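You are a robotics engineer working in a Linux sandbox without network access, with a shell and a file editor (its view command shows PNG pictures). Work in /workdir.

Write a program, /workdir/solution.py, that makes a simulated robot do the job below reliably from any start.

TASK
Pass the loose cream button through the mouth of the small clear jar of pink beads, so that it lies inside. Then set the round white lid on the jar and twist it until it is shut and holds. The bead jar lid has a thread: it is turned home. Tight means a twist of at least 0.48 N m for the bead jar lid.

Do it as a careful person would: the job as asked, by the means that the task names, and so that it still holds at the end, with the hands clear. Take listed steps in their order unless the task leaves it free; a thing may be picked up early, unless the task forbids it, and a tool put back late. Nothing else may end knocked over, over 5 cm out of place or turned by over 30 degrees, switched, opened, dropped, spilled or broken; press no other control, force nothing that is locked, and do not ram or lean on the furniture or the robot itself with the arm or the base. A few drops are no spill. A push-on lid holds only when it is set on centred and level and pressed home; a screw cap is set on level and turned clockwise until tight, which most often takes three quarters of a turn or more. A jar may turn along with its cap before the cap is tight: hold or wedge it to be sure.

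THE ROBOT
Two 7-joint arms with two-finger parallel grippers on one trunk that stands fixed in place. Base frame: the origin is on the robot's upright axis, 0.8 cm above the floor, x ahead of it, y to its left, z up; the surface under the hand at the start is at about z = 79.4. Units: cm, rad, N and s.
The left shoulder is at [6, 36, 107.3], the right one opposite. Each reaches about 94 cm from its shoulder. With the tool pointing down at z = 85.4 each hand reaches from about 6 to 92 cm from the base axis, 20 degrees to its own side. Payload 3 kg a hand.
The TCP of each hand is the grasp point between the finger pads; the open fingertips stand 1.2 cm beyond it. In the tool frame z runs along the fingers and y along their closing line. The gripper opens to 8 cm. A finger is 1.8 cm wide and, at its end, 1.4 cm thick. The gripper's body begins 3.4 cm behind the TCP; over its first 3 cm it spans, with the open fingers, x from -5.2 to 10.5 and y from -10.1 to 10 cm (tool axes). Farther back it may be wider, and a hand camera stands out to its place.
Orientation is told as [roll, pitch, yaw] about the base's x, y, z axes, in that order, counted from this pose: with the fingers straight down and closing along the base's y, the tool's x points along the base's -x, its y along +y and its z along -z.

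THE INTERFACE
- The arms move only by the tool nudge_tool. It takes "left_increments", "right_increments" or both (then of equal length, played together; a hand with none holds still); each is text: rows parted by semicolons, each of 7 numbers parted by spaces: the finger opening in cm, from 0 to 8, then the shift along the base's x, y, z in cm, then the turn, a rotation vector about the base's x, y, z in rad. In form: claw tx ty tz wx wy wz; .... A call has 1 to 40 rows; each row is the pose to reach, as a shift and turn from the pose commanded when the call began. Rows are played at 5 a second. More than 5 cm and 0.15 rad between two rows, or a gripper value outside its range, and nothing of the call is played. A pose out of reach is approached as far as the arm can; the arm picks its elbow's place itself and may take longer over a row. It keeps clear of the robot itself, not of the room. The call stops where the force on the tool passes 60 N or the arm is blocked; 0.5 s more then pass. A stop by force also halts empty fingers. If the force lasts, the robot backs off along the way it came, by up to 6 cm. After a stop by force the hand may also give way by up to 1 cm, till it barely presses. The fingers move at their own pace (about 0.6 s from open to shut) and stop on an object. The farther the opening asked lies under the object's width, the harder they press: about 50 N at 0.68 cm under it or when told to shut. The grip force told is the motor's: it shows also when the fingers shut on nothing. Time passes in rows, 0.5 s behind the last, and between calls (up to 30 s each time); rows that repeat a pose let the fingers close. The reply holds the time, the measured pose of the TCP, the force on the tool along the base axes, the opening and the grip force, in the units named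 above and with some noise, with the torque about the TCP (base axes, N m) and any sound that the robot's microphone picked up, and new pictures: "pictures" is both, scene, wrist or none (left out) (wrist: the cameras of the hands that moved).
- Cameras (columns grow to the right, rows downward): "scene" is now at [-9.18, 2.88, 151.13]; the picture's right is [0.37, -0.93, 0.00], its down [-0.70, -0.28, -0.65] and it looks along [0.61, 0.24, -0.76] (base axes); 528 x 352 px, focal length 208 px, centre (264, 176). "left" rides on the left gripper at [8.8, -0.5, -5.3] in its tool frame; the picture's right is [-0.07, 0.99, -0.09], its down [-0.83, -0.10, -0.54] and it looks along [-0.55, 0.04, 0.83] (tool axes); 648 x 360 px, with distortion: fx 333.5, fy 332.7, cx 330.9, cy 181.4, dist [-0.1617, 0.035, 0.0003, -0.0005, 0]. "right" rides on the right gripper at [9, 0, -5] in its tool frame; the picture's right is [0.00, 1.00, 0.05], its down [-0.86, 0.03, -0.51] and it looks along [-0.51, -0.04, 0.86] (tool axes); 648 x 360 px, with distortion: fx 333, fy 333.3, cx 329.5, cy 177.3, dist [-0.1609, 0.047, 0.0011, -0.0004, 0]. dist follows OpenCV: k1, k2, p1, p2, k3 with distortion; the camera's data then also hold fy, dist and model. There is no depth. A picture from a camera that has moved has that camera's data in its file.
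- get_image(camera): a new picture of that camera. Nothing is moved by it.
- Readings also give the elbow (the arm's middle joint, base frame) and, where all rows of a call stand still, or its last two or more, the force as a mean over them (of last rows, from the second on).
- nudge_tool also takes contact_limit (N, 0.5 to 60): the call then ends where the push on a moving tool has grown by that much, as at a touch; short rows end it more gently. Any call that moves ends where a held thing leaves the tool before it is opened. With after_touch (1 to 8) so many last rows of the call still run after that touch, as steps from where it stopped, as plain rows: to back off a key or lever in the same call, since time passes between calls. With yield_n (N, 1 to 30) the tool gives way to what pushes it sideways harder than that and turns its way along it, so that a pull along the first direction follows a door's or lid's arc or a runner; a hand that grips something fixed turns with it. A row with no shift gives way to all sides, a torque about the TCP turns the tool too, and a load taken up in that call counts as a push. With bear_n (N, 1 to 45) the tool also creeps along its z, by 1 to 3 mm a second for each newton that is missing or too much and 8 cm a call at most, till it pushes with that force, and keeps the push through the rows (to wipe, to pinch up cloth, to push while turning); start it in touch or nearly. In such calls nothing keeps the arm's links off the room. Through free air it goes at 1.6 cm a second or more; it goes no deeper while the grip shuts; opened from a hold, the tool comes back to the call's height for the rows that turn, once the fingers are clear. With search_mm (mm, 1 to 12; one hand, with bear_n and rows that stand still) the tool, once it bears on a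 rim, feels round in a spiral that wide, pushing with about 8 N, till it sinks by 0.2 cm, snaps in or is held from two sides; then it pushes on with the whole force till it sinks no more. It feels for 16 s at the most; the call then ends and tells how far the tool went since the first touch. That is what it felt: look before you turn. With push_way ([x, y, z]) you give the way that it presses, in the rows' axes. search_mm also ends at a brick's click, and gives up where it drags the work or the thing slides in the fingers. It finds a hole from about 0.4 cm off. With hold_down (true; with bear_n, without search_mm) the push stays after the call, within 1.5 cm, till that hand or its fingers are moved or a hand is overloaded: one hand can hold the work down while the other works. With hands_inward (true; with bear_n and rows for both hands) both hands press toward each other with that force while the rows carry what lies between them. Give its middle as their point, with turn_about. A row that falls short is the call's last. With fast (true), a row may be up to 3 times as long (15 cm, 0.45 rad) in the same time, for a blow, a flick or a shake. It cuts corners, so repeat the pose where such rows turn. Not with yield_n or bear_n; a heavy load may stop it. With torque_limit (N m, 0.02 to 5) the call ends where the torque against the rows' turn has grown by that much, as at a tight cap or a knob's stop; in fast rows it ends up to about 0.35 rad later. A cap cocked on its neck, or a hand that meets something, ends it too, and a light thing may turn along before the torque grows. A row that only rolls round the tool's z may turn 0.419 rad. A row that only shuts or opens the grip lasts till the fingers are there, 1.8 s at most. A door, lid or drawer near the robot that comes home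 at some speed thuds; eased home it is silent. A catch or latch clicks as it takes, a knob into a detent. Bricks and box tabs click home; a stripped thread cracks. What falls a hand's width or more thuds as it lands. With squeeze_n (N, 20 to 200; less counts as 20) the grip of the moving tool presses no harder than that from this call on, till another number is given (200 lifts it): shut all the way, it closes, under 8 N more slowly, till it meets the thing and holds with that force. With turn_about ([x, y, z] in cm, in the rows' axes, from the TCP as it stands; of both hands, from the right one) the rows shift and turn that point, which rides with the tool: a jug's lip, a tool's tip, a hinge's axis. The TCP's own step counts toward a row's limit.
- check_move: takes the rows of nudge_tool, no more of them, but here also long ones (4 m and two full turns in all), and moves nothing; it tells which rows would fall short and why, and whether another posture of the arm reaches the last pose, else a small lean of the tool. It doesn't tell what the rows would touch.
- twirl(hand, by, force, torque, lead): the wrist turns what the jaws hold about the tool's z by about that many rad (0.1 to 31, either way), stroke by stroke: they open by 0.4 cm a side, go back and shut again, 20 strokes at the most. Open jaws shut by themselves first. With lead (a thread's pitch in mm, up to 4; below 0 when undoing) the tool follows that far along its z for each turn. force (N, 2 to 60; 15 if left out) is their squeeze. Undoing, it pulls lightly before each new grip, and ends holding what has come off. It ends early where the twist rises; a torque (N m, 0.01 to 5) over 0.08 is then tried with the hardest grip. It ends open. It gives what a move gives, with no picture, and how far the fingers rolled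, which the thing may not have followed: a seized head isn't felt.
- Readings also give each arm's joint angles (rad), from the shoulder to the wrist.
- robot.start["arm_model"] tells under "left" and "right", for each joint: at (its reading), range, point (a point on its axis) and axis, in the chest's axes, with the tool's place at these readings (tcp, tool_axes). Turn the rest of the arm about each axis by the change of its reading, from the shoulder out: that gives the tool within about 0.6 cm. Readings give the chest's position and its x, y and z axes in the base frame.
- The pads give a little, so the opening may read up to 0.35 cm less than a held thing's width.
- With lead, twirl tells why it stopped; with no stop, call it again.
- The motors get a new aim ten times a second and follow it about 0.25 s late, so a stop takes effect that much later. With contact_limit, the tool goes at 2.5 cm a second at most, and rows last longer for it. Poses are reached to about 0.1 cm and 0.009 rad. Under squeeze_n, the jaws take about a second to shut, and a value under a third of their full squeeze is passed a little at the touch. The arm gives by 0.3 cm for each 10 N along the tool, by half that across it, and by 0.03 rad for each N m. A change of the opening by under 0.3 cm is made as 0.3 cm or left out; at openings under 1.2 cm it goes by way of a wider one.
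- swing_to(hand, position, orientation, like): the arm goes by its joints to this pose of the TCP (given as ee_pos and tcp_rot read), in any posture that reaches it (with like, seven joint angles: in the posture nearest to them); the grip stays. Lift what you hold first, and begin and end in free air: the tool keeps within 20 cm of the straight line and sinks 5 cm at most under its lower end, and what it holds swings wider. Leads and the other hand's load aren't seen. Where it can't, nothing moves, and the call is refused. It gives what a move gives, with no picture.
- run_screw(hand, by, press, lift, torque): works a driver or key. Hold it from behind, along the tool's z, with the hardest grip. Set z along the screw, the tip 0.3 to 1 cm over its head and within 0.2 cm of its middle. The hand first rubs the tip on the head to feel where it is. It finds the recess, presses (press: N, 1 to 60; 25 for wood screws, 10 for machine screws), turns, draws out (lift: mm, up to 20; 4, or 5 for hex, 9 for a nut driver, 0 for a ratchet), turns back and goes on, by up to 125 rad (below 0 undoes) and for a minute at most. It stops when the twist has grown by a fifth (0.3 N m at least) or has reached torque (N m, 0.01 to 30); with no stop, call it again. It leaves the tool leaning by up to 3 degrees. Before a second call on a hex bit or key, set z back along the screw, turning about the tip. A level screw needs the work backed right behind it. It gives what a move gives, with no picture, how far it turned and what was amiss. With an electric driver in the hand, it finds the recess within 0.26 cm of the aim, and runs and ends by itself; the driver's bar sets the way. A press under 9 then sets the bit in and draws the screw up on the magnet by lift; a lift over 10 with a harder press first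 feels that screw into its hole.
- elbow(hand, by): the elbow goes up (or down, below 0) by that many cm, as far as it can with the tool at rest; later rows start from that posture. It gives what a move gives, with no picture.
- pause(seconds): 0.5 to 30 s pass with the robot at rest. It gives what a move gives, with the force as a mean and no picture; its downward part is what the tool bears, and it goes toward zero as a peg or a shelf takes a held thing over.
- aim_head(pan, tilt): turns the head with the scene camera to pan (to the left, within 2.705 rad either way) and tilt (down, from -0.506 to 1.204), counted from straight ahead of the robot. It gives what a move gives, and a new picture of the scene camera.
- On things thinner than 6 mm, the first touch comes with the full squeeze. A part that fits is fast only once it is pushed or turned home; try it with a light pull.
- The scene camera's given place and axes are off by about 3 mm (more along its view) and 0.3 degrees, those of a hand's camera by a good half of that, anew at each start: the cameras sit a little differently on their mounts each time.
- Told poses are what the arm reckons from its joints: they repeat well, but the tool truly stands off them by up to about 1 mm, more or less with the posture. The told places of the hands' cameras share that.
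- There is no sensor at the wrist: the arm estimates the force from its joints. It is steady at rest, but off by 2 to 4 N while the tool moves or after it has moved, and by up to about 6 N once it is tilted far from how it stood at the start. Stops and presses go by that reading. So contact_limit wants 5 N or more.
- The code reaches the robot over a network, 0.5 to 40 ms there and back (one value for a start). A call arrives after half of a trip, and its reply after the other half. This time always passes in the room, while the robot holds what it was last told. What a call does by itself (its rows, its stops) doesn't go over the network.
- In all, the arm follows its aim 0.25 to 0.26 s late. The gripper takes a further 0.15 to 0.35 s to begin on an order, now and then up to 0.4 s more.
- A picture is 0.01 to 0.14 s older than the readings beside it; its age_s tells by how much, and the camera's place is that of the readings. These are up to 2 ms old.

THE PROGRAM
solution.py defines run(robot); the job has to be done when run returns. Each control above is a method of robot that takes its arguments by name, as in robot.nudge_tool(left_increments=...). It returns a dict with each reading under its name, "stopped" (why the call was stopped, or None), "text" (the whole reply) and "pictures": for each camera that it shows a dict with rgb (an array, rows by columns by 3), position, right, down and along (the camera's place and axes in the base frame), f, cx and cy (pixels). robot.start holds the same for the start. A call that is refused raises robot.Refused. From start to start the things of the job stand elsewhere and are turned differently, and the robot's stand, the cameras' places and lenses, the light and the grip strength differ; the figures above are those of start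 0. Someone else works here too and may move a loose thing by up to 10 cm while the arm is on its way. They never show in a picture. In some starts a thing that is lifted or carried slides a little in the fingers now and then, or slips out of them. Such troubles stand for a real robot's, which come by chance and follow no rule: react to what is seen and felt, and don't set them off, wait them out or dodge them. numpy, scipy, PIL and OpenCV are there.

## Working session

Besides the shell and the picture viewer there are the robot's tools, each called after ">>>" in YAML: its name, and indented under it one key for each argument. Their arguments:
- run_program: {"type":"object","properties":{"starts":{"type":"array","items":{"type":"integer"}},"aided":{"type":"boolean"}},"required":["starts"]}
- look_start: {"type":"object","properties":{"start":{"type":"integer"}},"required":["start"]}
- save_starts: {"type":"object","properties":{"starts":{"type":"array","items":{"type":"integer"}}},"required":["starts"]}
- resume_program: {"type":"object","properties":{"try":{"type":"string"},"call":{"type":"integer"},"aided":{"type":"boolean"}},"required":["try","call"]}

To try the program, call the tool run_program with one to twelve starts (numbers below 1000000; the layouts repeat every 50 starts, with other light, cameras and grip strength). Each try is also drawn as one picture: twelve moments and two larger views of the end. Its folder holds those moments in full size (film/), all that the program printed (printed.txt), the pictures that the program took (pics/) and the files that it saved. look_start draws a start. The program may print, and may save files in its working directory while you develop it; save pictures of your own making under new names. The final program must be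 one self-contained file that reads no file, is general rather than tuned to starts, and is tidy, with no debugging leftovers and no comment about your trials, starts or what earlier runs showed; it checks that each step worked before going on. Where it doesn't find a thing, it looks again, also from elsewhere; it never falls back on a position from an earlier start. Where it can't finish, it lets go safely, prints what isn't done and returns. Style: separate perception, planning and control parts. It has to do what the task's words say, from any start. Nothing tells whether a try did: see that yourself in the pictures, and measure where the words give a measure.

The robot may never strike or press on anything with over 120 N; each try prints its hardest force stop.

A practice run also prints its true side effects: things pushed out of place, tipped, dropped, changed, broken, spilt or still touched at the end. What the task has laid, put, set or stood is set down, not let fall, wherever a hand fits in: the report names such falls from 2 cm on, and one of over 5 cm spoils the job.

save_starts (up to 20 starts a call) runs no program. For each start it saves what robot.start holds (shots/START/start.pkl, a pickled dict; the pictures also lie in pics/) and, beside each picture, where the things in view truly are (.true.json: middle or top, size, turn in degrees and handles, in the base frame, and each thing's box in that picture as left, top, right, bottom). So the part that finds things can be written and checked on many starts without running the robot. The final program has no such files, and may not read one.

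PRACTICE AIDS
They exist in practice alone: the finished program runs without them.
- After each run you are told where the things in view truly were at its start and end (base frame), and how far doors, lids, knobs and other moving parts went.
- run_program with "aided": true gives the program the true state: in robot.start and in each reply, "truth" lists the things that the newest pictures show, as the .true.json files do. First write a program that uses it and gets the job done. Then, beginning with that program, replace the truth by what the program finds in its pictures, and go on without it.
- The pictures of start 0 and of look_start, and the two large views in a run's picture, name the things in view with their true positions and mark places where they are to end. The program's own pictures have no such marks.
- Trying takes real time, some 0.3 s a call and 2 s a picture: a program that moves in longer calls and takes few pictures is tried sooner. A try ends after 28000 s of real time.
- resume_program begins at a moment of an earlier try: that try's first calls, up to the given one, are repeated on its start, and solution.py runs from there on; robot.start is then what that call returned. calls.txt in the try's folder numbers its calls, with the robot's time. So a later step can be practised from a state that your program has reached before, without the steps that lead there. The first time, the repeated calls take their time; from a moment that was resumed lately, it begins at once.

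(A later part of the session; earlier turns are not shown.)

```bash
cd /workdir && cat src/a_head.py src/b_perc.py
```

```text
"""Put the cream button into the bead jar, then screw the white lid on tight.

The hands' cameras find the things. One hand lets the button in at the jar's
mouth, one seats the lid and turns it home; then one hand holds the jar from
the side while the other tightens the lid against a measured twist.

Units are cm, rad, N and N m, in the robot's base frame. The file has four
parts: geometry, perception, planning and control.
"""
from dataclasses import dataclass, field, replace
from functools import partial
from itertools import chain, product

import cv2
import numpy as np
from scipy import ndimage, optimize
from scipy.spatial.transform import Rotation

# =============================================================================
# Geometry
# =============================================================================

UP = np.array([0.0, 0.0, 1.0])
FINGERS_DOWN = np.diag([-1.0, 1.0, -1.0])
FINGERTIP = 1.2                 # beyond the TCP
PAD_HALF_WIDTH = 0.9
WIDE_OPEN = 8.0
NEARLY_SHUT = 0.5
WORK_AREA = ((12.0, -75.0), (88.0, 75.0))
BARE_STRIP = (6.0, 28.0)        # half the depth and width of the table's bare part
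MAT_HEIGHT = 0.55               # of the craft mat with its paper pad
CROSSING_HEIGHT = 9.5           # above the table; clears the jar wherever it stands
LID_GRIP_DEPTH = 0.9            # of the fingertips below the lid's top
PAD_GIVE = 0.13                 # a held thing is this much wider than the opening reads
NECK_DEPTH = 0.23               # of its radius: a centred lid sinks this far over the neck unturned
SEATED_DEPTH = 0.165            # of its radius: a lid that is cocked on the rim lies less deep
SEATING_PLAY = 0.13             # between the spots at which the lid is tried on the neck
TURN_HOME = 4.4                 # nearly three quarters of a turn; the rest is done with the jar held
TWIST_STROKE = 0.36             # turn of the tightening hand in one grip
TWIST_ENOUGH = 0.6              # the 0.48 N m asked for, and the error of the reading
TWIST_AIM = 0.75
ATTEMPTS = 20                   # at each step
LOOK_HEIGHTS = (19, 26, 33)     # of a camera above the table; the lowest that will do is used
GRASP_LEANS = (-0.4, -0.2, 0.0, 0.18, 0.35, 0.5, 0.65, 0.8)
SURVEY_SHIFTS = ((0, 0, 0), (6, 5, -5), (-3, -5, -8))

# Rough radii, used until a thing has been measured.
ROUGH_RADIUS = {"button": 1.1, "lid": 2.65, "jar": 2.65}
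# Heights as multiples of the thing's radius; the jar is as wide as its lid.
HEIGHT_PER_RADIUS = {"button": 0.3, "lid": 0.46, "jar": 2.52}


def heading(angle):
    return np.array([np.cos(angle), np.sin(angle), 0.0])


def spokes(count):
    """Level unit vectors, evenly spread round the circle."""
    return np.array([heading(2 * np.pi * k / count) for k in range(count)])


def at(xy, z):
    return np.array([xy[0], xy[1], z])


def level_distance(a, b):
    return float(np.hypot(a[0] - b[0], a[1] - b[1]))


@dataclass(frozen=True)
class Pose:
    """A tool pose whose closing line is level.

    yaw is not wrapped, so it also tells which way round the wrist has gone.
    lean tips the tool about the closing line; above 0 the camera rises.
    """
    position: np.ndarray
    yaw: float
    lean: float = 0.0

    @classmethod
    def placing(cls, tool_point, target, yaw, lean=0.0):
        """The pose that puts a point of the tool frame at `target`."""
        pose = cls(np.array(target, float), yaw, lean)
        return pose.shifted(-pose.axes @ tool_point)

    @property
    def axes(self):
        return Rotation.from_euler("yz", [self.lean, self.yaw]).as_matrix() @ FINGERS_DOWN

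    @property
    def fingertip_height(self):
        return self.position[2] - FINGERTIP * np.cos(self.lean) - PAD_HALF_WIDTH * abs(np.sin(self.lean))

    def shifted(self, shift):
        return replace(self, position=self.position + shift)

    def at_height(self, z):
        return replace(self, position=at(self.position, z))

    def to_base(self, tool_points):
        return self.position + np.asarray(tool_points) @ self.axes.T

    def steps_to(self, goal, stride, turn):
        """Evenly spaced poses from here to `goal`, without this one."""
        shift, yaw, lean = goal.position - self.position, goal.yaw - self.yaw, goal.lean - self.lean
        count = int(np.ceil(max(np.linalg.norm(shift) / stride, np.hypot(yaw, lean) / turn, 1)))
        return [Pose(self.position + part * shift, self.yaw + part * yaw, self.lean + part * lean)
                for part in np.arange(1, count + 1) / count]


@dataclass
class Thing:
    """An upright cylinder."""
    kind: str
    xy: np.ndarray
    radius: float
    foot: float
    height: float
    on_edge: bool = False   # of a disc that does not lie flat

    @classmethod
    def of_kind(cls, kind, xy, foot, radius=None):
        radius = radius or ROUGH_RADIUS[kind]
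        return cls(kind, np.array(xy[:2]), radius, foot, HEIGHT_PER_RADIUS[kind] * radius)

    @property
    def top(self):
        return self.foot + self.height

    @property
    def opening(self):
        """How far the fingers open to go round the thing."""
        return min(2 * self.radius + 1.8, WIDE_OPEN)

    def resize(self, radius):
        self.radius, self.height = radius, HEIGHT_PER_RADIUS[self.kind] * radius


@dataclass
class Scene:
    """What is known of the table and of the things on it."""
    table: float = None
    button: Thing = None
    lid: Thing = None
    jar: Thing = None
    middle: np.ndarray = None                   # of the bare part of the table
    glasses: list = field(default_factory=list)
    ledges: np.ndarray = ()                     # places near the button where a finger may not get down
    lost: list = field(default_factory=list)    # things, at places where they were not found
    lid_seated: bool = False

    @property
    def jar_is_covered(self):
        return self.lid.foot > self.table + self.jar.height / 2

    def lose(self, thing):
        """Forget where a thing is, but not its size."""
        self.lost.append(thing)
        setattr(self, thing.kind, None)

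    def misses(self, kind):
        return [thing for thing in self.lost if thing.kind == kind]

    def models(self, kind):
        """What to look for when a thing's place is not known; once lost, it may lie on the mat or the jar."""
        misses = self.misses(kind)
        on_table = replace(misses[-1], foot=self.table) if misses else Thing.of_kind(kind, (0, 0), self.table)
        if kind == "jar" or not misses:
            return [on_table]
        if kind == "button":
            return [on_table, replace(on_table, foot=self.table + MAT_HEIGHT)]
        if self.lid_seated:
            return [misses[-1]]
        rim = self.table + HEIGHT_PER_RADIUS["jar"] * on_table.radius
        return [on_table, replace(on_table, foot=rim - NECK_DEPTH * on_table.radius / 2)]

    def shift_level(self, by):
        """Correct the height of the table and of the things whose height is reckoned from it."""
        self.table += by
        for thing in (self.button, self.lid, self.jar):
            thing.foot += by

    def obstacles(self):
        return [thing for thing in (self.button, self.lid, self.jar, *self.glasses) if thing]

    def beside(self, thing):
        """The obstacles other than the thing itself and what it lies on or in."""
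        return [other for other in self.obstacles()
                if level_distance(other.xy, thing.xy) > max(other.radius, thing.radius)]


# =============================================================================
# Perception
# =============================================================================

class Grid:
    """A level raster: rows run along the base's x, columns along its y."""

    def __init__(self, low, high, step):
        self.low, self.step = np.array(low, float), step
        xs, ys = (np.arange(a, b + step / 2, step) for a, b in zip(low, high))
        self.xy = np.stack(np.meshgrid(xs, ys, indexing="ij"), -1)
        self.shape = self.xy.shape[:2]

    @classmethod
    def around(cls, xy, half, step):
        return cls(np.array(xy[:2]) - half, np.array(xy[:2]) + half, step)

    def peaks(self, score, least, apart):
        """Local maxima above `least` as (value, cell), the best first."""
        top = ndimage.maximum_filter(score, 2 * int(apart / self.step) + 1)
        cells = zip(*np.nonzero((score == top) & (score > least)))
        return sorted(((float(score[c]), c) for c in cells), reverse=True)


class View:
    """One picture of a hand's camera, with the camera's pose and lens."""

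    def __init__(self, picture, tcp, tool_axes, gap):
        self.image = np.log(picture["rgb"].astype(np.float32) + 8.0)
        self.eye = np.array(picture["position"], float)
        self.axes = np.array([picture[k] for k in ("right", "down", "along")], float)
        self.focal = np.array([picture["f"], picture.get("fy", picture["f"])])
        self.centre = np.array([picture["cx"], picture["cy"]]) - 0.5
        self.dist = picture.get("dist", np.zeros(5))
        self.free = np.ones(self.image.shape[:2], np.uint8)  # 0 where a finger is
        outline = ((-0.15, 1.4), (1.6, 1.4), (-0.15, -2.0), (3.0, -2.0), (3.0, -3.5))
        for side in (-1, 1):
            corners = [(x, side * (gap / 2 + y), z) for x in (-1.1, 1.1) for y, z in outline]
            pixels, _ = self.project(tcp + np.array(corners) @ tool_axes.T)
            cv2.fillConvexPoly(self.free, cv2.convexHull(pixels.astype(np.int32)), 0)

    def project(self, points):
        """Pixels of points, and whether the lens model holds for them."""
        local = (points - self.eye) @ self.axes.T
        depth = np.maximum(local[..., 2], 0.1)
        x, y = local[..., 0] / depth, local[..., 1] / depth
        in_front = (local[..., 2] > 0.1) & (x * x + y * y < 2.2)
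        r2 = np.minimum(x * x + y * y, 2.2)
        k1, k2, p1, p2, k3 = self.dist
        radial = 1 + r2 * (k1 + r2 * (k2 + r2 * k3))
        u = x * radial + 2 * p1 * x * y + p2 * (r2 + 2 * x * x)
        v = y * radial + 2 * p2 * x * y + p1 * (r2 + 2 * y * y)
        return np.stack([u, v], -1) * self.focal + self.centre, in_front

    def sample(self, points):
        """Log colours at a 2-D array of points, and which of them are seen."""
        pixels, in_front = self.project(points)
        pixels = np.clip(pixels, -9999, 9999).astype(np.float32)
        colours = cv2.remap(self.image, pixels, None, cv2.INTER_LINEAR,
                            borderMode=cv2.BORDER_REPLICATE)
        return colours, in_front & (cv2.remap(self.free, pixels, None, cv2.INTER_NEAREST) > 0)

    def from_above(self, grid, z):
        """The picture laid out on the level plane at height z."""
        return self.sample(np.dstack([grid.xy, np.full(grid.shape, z)]))


def blur(image, sigma):
    return cv2.GaussianBlur(image, (0, 0), sigma)


def brightness(colours):
    return colours.mean(-1)


def pinkness(colours):
    return colours @ np.float32([1.0, -1.3, 0.3])


def yellowness(colours):
    return colours @ np.float32([0.5, 0.5, -1.0])


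def creaminess(colours):
    return brightness(colours) + yellowness(colours) - pinkness(colours)


def creaminess_on_white(colours):
    return 2 * yellowness(colours)


# What sets each thing off from its surroundings, and by how much at least.
LOOKS = {"button": (creaminess, creaminess_on_white), "lid": (brightness,), "jar": (pinkness,)}
LEAST_CONTRAST = {"button": 0.15, "lid": 0.12, "jar": 0.06}


def table_height(views):
    """The height of the level plane on which the pictures agree best."""
    def agreement(z, step):
        grid = Grid(*WORK_AREA, step)
        total, squares, count = (np.zeros(grid.shape) for _ in range(3))
        for view in views:
            colours, seen = view.from_above(grid, z)
            grey = brightness(colours)
            detail = np.tanh((blur(grey, 0.8) - blur(grey, 2.5)) / 0.03) * seen
            total += detail
            squares += detail ** 2
            count += seen
        return (total ** 2 - squares).sum() / max((squares * (count - 1)).sum(), 1e-6)

    rough = max(np.arange(60.0, 96.0, 1.5), key=lambda z: agreement(z, 1.0))
    heights = rough + np.arange(-1.8, 1.9, 0.3)
    scores = np.array([agreement(z, 0.4) for z in heights])
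    weights = np.maximum(scores - np.sort(scores)[-5], 1e-9)
    return float(heights @ weights / weights.sum())


def mosaic(views, grid, z):
    """The mean of the pictures on a level plane, and where any of them sees."""
    total, count = np.zeros(grid.shape + (3,), np.float32), np.zeros(grid.shape, np.float32)
    for view in views:
        colours, seen = view.from_above(grid, z)
        shared = seen & (count > 0)
        if shared.sum() > 200:  # Even out exposure and colour cast.
            colours = colours + np.median(total[shared] / count[shared, None] - colours[shared], 0)
        total += colours * seen[..., None]
        count += seen
    return total / np.maximum(count, 1)[..., None], count > 0


def speckle(views, grid, z):
    """How much the brightness varies in every direction at the scale of a bead, from 0 to 0.5."""
    total, count = np.zeros(grid.shape), np.zeros(grid.shape)
    for view in views:
        colours, seen = view.from_above(grid, z)
        seen = ndimage.binary_erosion(seen, iterations=int(0.4 / grid.step))
        dx, dy = np.gradient(blur(brightness(colours), 0.15 / grid.step), grid.step)
        weight = seen / (dx * dx + dy * dy + 0.1)  # Strong edges count no more than weak ones.
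        xx, xy, yy = (blur(weight * part, 0.35 / grid.step) for part in (dx * dx, dx * dy, dy * dy))
        total += (xx + yy) / 2 - np.hypot((xx - yy) / 2, xy)
        count += blur(seen.astype(float), 0.35 / grid.step)
    return total / np.maximum(count, 0.1)


def blob_score(values, seen, grid, radius):
    """By how much a round patch exceeds its surroundings on nearly all sides."""
    inner, outer = 0.6 * radius, 1.25 * radius + 0.35
    values = np.where(seen, values, np.nan)

    def shifted(offset):
        return ndimage.shift(values, -offset[:2] / grid.step, order=0, cval=np.nan)

    steps = [np.minimum(values, shifted(inner * way)) - shifted(outer * way) for way in spokes(16)]
    return np.sort(np.nan_to_num(steps), 0)[1:6].mean(0)


def find_blobs(views, grid, model):
    """Patches that look like `model`, the best first, as (score, xy, tint).

    The tint is the patch's colour against the whitest part of the pictures.
    """
    z = model.foot + 0.3 * model.height if model.kind == "jar" else model.top
    colours, seen = mosaic(views, grid, z)
    if not seen.any():
        return []
    layers = [blur(channel(colours), 0.1 * model.radius / grid.step + 0.5) for channel in LOOKS[model.kind]]
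    if model.kind == "jar":  # The table may be as pink as the beads, and the button may lie on them.
        cover = cv2.getStructuringElement(cv2.MORPH_ELLIPSE, (2 * int(1.6 / grid.step) + 1,) * 2)
        layers = [cv2.morphologyEx(layers[0] + speckle(views, grid, z), cv2.MORPH_CLOSE, cover)]
    score = np.max([blob_score(layer, seen, grid, model.radius) for layer in layers], axis=0)
    shades = colours[seen]
    white = np.median(shades[brightness(shades) >= np.percentile(brightness(shades), 97)], 0)
    tint = blur(colours, 0.3 * model.radius / grid.step) - white
    blobs = []
    for value, cell in grid.peaks(score, LEAST_CONTRAST[model.kind], 3.0):
        near = np.linalg.norm(grid.xy - grid.xy[cell], axis=2) < model.radius
        blobs.append((value, grid.xy[near & (score > 0.7 * value)].mean(0), tint[cell]))
    return blobs


def find_on_edge(view, grid, disc):
    """Light bars that look like a disc standing on its edge, as (xy, the way its faces look)."""
    colours, seen = view.from_above(grid, disc.foot + disc.radius)
    values = blur(LOOKS[disc.kind][0](colours), 0.8)
    cover = np.ones((int(3 * disc.radius / grid.step) | 1,) * 2, np.uint8)
    light = seen & (cv2.morphologyEx(values, cv2.MORPH_TOPHAT, cover) > 0.5)
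    bars = []
    for outline in cv2.findContours(np.uint8(light), cv2.RETR_EXTERNAL, cv2.CHAIN_APPROX_NONE)[0]:
        cells = outline[:, 0, 1], outline[:, 0, 0]
        xy, sides, angle = cv2.minAreaRect(np.float32(grid.xy[cells]))
        width, length = sorted(sides)
        if 0.75 < length / (2 * disc.radius) < 1.2 and 0.5 * disc.height < width < 0.7 * length:
            around = np.abs(np.linalg.norm(grid.xy - xy, axis=2) - 1.3 * disc.radius - 0.5) < 0.3
            if np.mean(seen[around] & (values[around] < values[cells].mean() - 0.1)) > 0.95:
                bars.append((np.array(xy), np.radians(angle + 90 * (sides[0] > sides[1]))))
    return bars


def likeness(views, thing, tint):
    """How well a patch of this tint passes for the thing, apart from its contrast."""
    if thing.kind == "jar":  # Pink, neither red nor purple.
        return np.exp(-((pinkness(tint) - 0.22) / 0.2) ** 2 - ((yellowness(tint) - 0.08) / 0.16) ** 2)
    if thing.kind == "button" and (yellowness(tint) < 0.05 or pinkness(tint) > 0.08):
        return 0.0
    nearest = sorted(views, key=lambda view: level_distance(view.eye, thing.xy))[:4]
    return min(sum(fit_disc(view, thing) is not None for view in nearest), 2) ** 2 / 2


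def candidates(views, model):
    """All that passes for `model` in the work area, as (rating, thing)."""
    for score, xy, tint in find_blobs(views, Grid(*WORK_AREA, 0.2), model)[:8]:
        thing = replace(model, xy=xy)
        yield score * likeness(views, thing, tint), thing
    if model.kind != "jar":
        places = np.array([xy for view in views for xy, _ in find_on_edge(view, Grid(*WORK_AREA, 0.1), model)])
        for xy in places:
            agreeing = places[np.linalg.norm(places - xy, axis=1) < 0.8]
            yield 0.5 * (len(agreeing) - 1), replace(model, xy=agreeing.mean(0), on_edge=True)


def find_anywhere(views, models, away_from, misses):
    """The thing at its likeliest place in the work area, or None.

    Places where it has been sought in vain count less.
    """
    best, found = 0.01, None
    for rating, thing in chain(*(candidates(views, model) for model in models)):
        rating *= 0.4 ** sum(level_distance(thing.xy, miss.xy) < 2.0 for miss in misses)
        if rating > 0.01: print("   candidate", thing.kind, thing.xy, round(rating, 2), thing.on_edge)  # DEV
        if rating > best and all(level_distance(thing.xy, other.xy) > other.radius + 0.5 for other in away_from):
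            best, found = rating, thing
    return found


def find_near(view, thing, within):
    """Where the thing shows within so many cm of its known place, or None."""
    grid = Grid.around(thing.xy, within + 2 * thing.radius + 1, 0.1)
    places = [xy for _, xy, _ in find_blobs([view], grid, thing) if level_distance(xy, thing.xy) < within]
    if thing.kind == "jar":
        return places[0] if places else None
    for xy in (*places, thing.xy):  # In the hand's shadow a disc may show by its edge only.
        disc = fit_disc(view, replace(thing, xy=xy))
        if disc:
            return disc[0]
    return None


def fit_disc(view, thing):
    """Centre and radius of a light disc's top face; None if no disc is there."""
    return next(filter(None, (fit_edge(view, thing, channel) for channel in LOOKS[thing.kind])), None)


def fit_edge(view, thing, channel):
    """The circle round a disc along which one measure of colour falls off, or None."""
    xy, radius = thing.xy, thing.radius
    pixel = np.linalg.norm(at(xy, thing.top) - view.eye) / view.focal[0]
    for spread in (0.4, 0.2):
        ways = spokes(72)
        # Only the edge that faces away from the camera stands against the background.
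        ways = ways[ways[:, :2] @ (view.eye[:2] - xy) < 1.3 * radius]
        radii = radius * np.linspace(1 - spread, 1 + spread, 81)
        colours, seen = view.sample(at(xy, thing.top) + ways[:, None] * radii[:, None])
        sigma = max(3.0, 0.7 * pixel / (radii[1] - radii[0]))
        fall = -ndimage.gaussian_filter1d(np.exp(channel(colours)), sigma, axis=1, order=1, mode="nearest")
        edge = (xy + ways[:, :2] * radii[fall.argmax(1), None])[seen.all(1)]
        if len(edge) < 24:
            return None
        fit = optimize.least_squares(lambda c: np.linalg.norm(edge - c[:2], axis=1) - c[2],
                                     [*xy, radius], loss="cauchy", f_scale=0.04)
        xy, radius = fit.x[:2], float(fit.x[2])
        if abs(radius / thing.radius - 1) > 0.22:
            return None
    return (xy, radius) if np.mean(np.abs(fit.fun) < 0.03 + 0.015 * radius) > 0.75 else None


def fit_mouth(view, jar):
    """Centre of the concentric rings that the jar's rim shows from above, or None."""
    rings = spokes(90)[:, None] * np.arange(0.68 * jar.radius, 1.04 * jar.radius, 0.02)[:, None]

    def roundness(xy):
        colours, seen = view.sample(rings + at(xy, jar.top))
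        fine, broad = (ndimage.gaussian_filter1d(brightness(colours), sigma, axis=1, order=1, mode="nearest")
                       for sigma in (1.3, 6.0))
        profile = (np.tanh((fine - broad) / 0.015) * seen).mean(0)
        return float(np.sqrt((profile ** 2).mean()))

    xy = jar.xy
    for half, step in ((0.8, 0.04), (0.05, 0.01)):
        xy = max(Grid.around(xy, half, step).xy.reshape(-1, 2), key=roundness)
    print("   mouth", round(roundness(xy), 2), np.round(xy - jar.xy, 2))  # DEV
    return xy if roundness(xy) > 0.17 else None


def fit_outline(view, thing):
    """Exact centre and radius of a thing that is seen from right above, or None."""
    if thing.kind != "jar":
        return fit_disc(view, thing)
    xy = fit_mouth(view, thing)
    return None if xy is None else (xy, thing.radius)


def find_ledges(view, disc):
    """Places round a disc that are lighter than the ground under it; a mat's edge may stand up there."""
    grid = Grid.around(disc.xy, disc.radius + 3.0, 0.1)
    colours, seen = view.from_above(grid, disc.foot)
    aside = np.linalg.norm(grid.xy - disc.xy, axis=2) - disc.radius
    ground = np.median(colours[(aside > 0.3) & (aside < 0.8)], 0)
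    lighter = seen & (aside > 0.15) & ((colours - ground).max(-1) > 0.35)
    return grid.xy[ndimage.binary_opening(lighter)]


def shows_in_place(view, thing, tolerance):
    """Whether a thing is still at its known place."""
    xy = find_near(view, thing, tolerance + 1.0)
    print("   in place", thing.kind, None if xy is None else xy - thing.xy)  # DEV
    return xy is not None and level_distance(xy, thing.xy) < tolerance


def shows_hollow(view, lid):
    """Whether a lid that is seen from right above lies on its back, with a shade inside its edge."""
    radii = lid.radius * np.linspace(0.6, 1.06, 24)
    colours, _ = view.sample(at(lid.xy, lid.top) + spokes(36)[:, None] * radii[:, None])
    grey = ndimage.gaussian_filter1d(brightness(colours), 1.0, axis=1)
    rise = (grey - np.minimum.accumulate(grey, axis=1)).max(1)
    print("   hollow", round(float(np.median(rise)), 2))  # DEV
    return np.median(rise) > 0.25


def has_shifted(before, after, thing, shift):
    """Whether a thing has gone by `shift`, either way, between two pictures."""
    ways, levels = spokes(90), (0.0, 1.0)
    if thing.kind == "jar":  # The lid hides all but the near beads.
        ways, levels = ways[ways[:, :2] @ (before.eye[:2] - thing.xy) > 0], (0.1, 0.3)
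    rings = ways[:, None] * thing.radius * np.linspace(0.7, 1.0, 10)[:, None]
    points = np.vstack([rings + at(thing.xy, thing.foot + level * thing.height) for level in levels])
    old, seen_before = before.sample(points)

    def mismatch(offset):
        new, seen = after.sample(points + offset)
        change = brightness(new - old)[seen & seen_before]
        return np.abs(change - np.median(change)).mean() if change.size else np.inf

    print("   shift", thing.kind, ["%.3f" % mismatch(k * shift) for k in (-1, 0, 1)], shift)  # DEV
    return min(mismatch(shift), mismatch(-shift)) < mismatch(0.0)


def shows_button_inside(view, jar, button):
    """Whether a cream patch shows among the beads; the button may have lodged there on its edge."""
    grid = Grid.around(jar.xy, jar.radius, 0.05)
    colours, seen = view.from_above(grid, jar.foot + 0.5 * jar.height)
    inside = seen & (np.linalg.norm(grid.xy - jar.xy, axis=2) < 0.8 * jar.radius)
    if not inside.any():
        return False
    colours = blur(colours, 2.0)
    cream = (yellowness(colours) - 2 * pinkness(colours))
    lit = inside & (brightness(colours) > np.percentile(brightness(colours)[inside], 35))
    patch = lit & (cream > np.percentile(cream[lit], 30) + 0.25)
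    labels, _ = ndimage.label(ndimage.binary_opening(patch, iterations=2))
    area = max(np.bincount(labels.ravel())[1:], default=0) * grid.step ** 2
    print("   button area", round(area / (np.pi * button.radius ** 2), 2))  # DEV
    return area > 0.1 * np.pi * button.radius ** 2


def find_glasses(views, table):
    """Upright glasses, found by the thin dark circle of their rims."""
    grid = Grid(*WORK_AREA, 0.2)
    kernel = Grid.around((0, 0), 5.6, grid.step).xy
    reach = np.linalg.norm(kernel, axis=2) + 1e-6
    nx, ny = kernel[..., 0] / reach, kernel[..., 1] / reach
    best, size = np.zeros(grid.shape), np.zeros(grid.shape + (2,))
    for height in np.arange(8.0, 12.1, 0.4):
        lines = dark_lines(views, grid, table + height)
        for radius in np.arange(3.3, 5.0, 0.15):
            ring = np.exp(-0.5 * ((reach - radius) / 0.1) ** 2)
            ring /= ring.sum()
            score = sum(cv2.filter2D(part, -1, ring * weight, borderType=cv2.BORDER_CONSTANT)
                        for part, weight in zip(lines, (nx * nx, 2 * nx * ny, ny * ny)))
            size[score > best] = radius, height
            best = np.maximum(best, score)
    return [Thing("glass", grid.xy[cell], size[cell][0] + 0.4, table, size[cell][1] + 0.6)
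            for _, cell in grid.peaks(best, 0.45, 6.0)]


def dark_lines(views, grid, z):
    """Second derivatives of brightness on a level plane, summed over the views."""
    lines, count = np.zeros((3,) + grid.shape, np.float32), np.zeros(grid.shape, np.float32)
    for view in views:
        colours, seen = view.from_above(grid, z)
        seen &= np.linalg.norm(grid.xy - view.eye[:2], axis=2) < 1.2 * (view.eye[2] - z)
        if seen.any():
            grey = blur(brightness(colours), 1.0)
            xx, xy, yy = (cv2.Sobel(grey, -1, k, 2 - k) for k in range(3))
            strength = np.sqrt(xx ** 2 + 2 * xy ** 2 + yy ** 2)
            lines += np.array([xx, xy, yy]) * seen / (strength + 2 * np.median(strength[seen]) + 1e-6)
            count += seen
    return lines / np.sqrt(np.maximum(count, 2))
```

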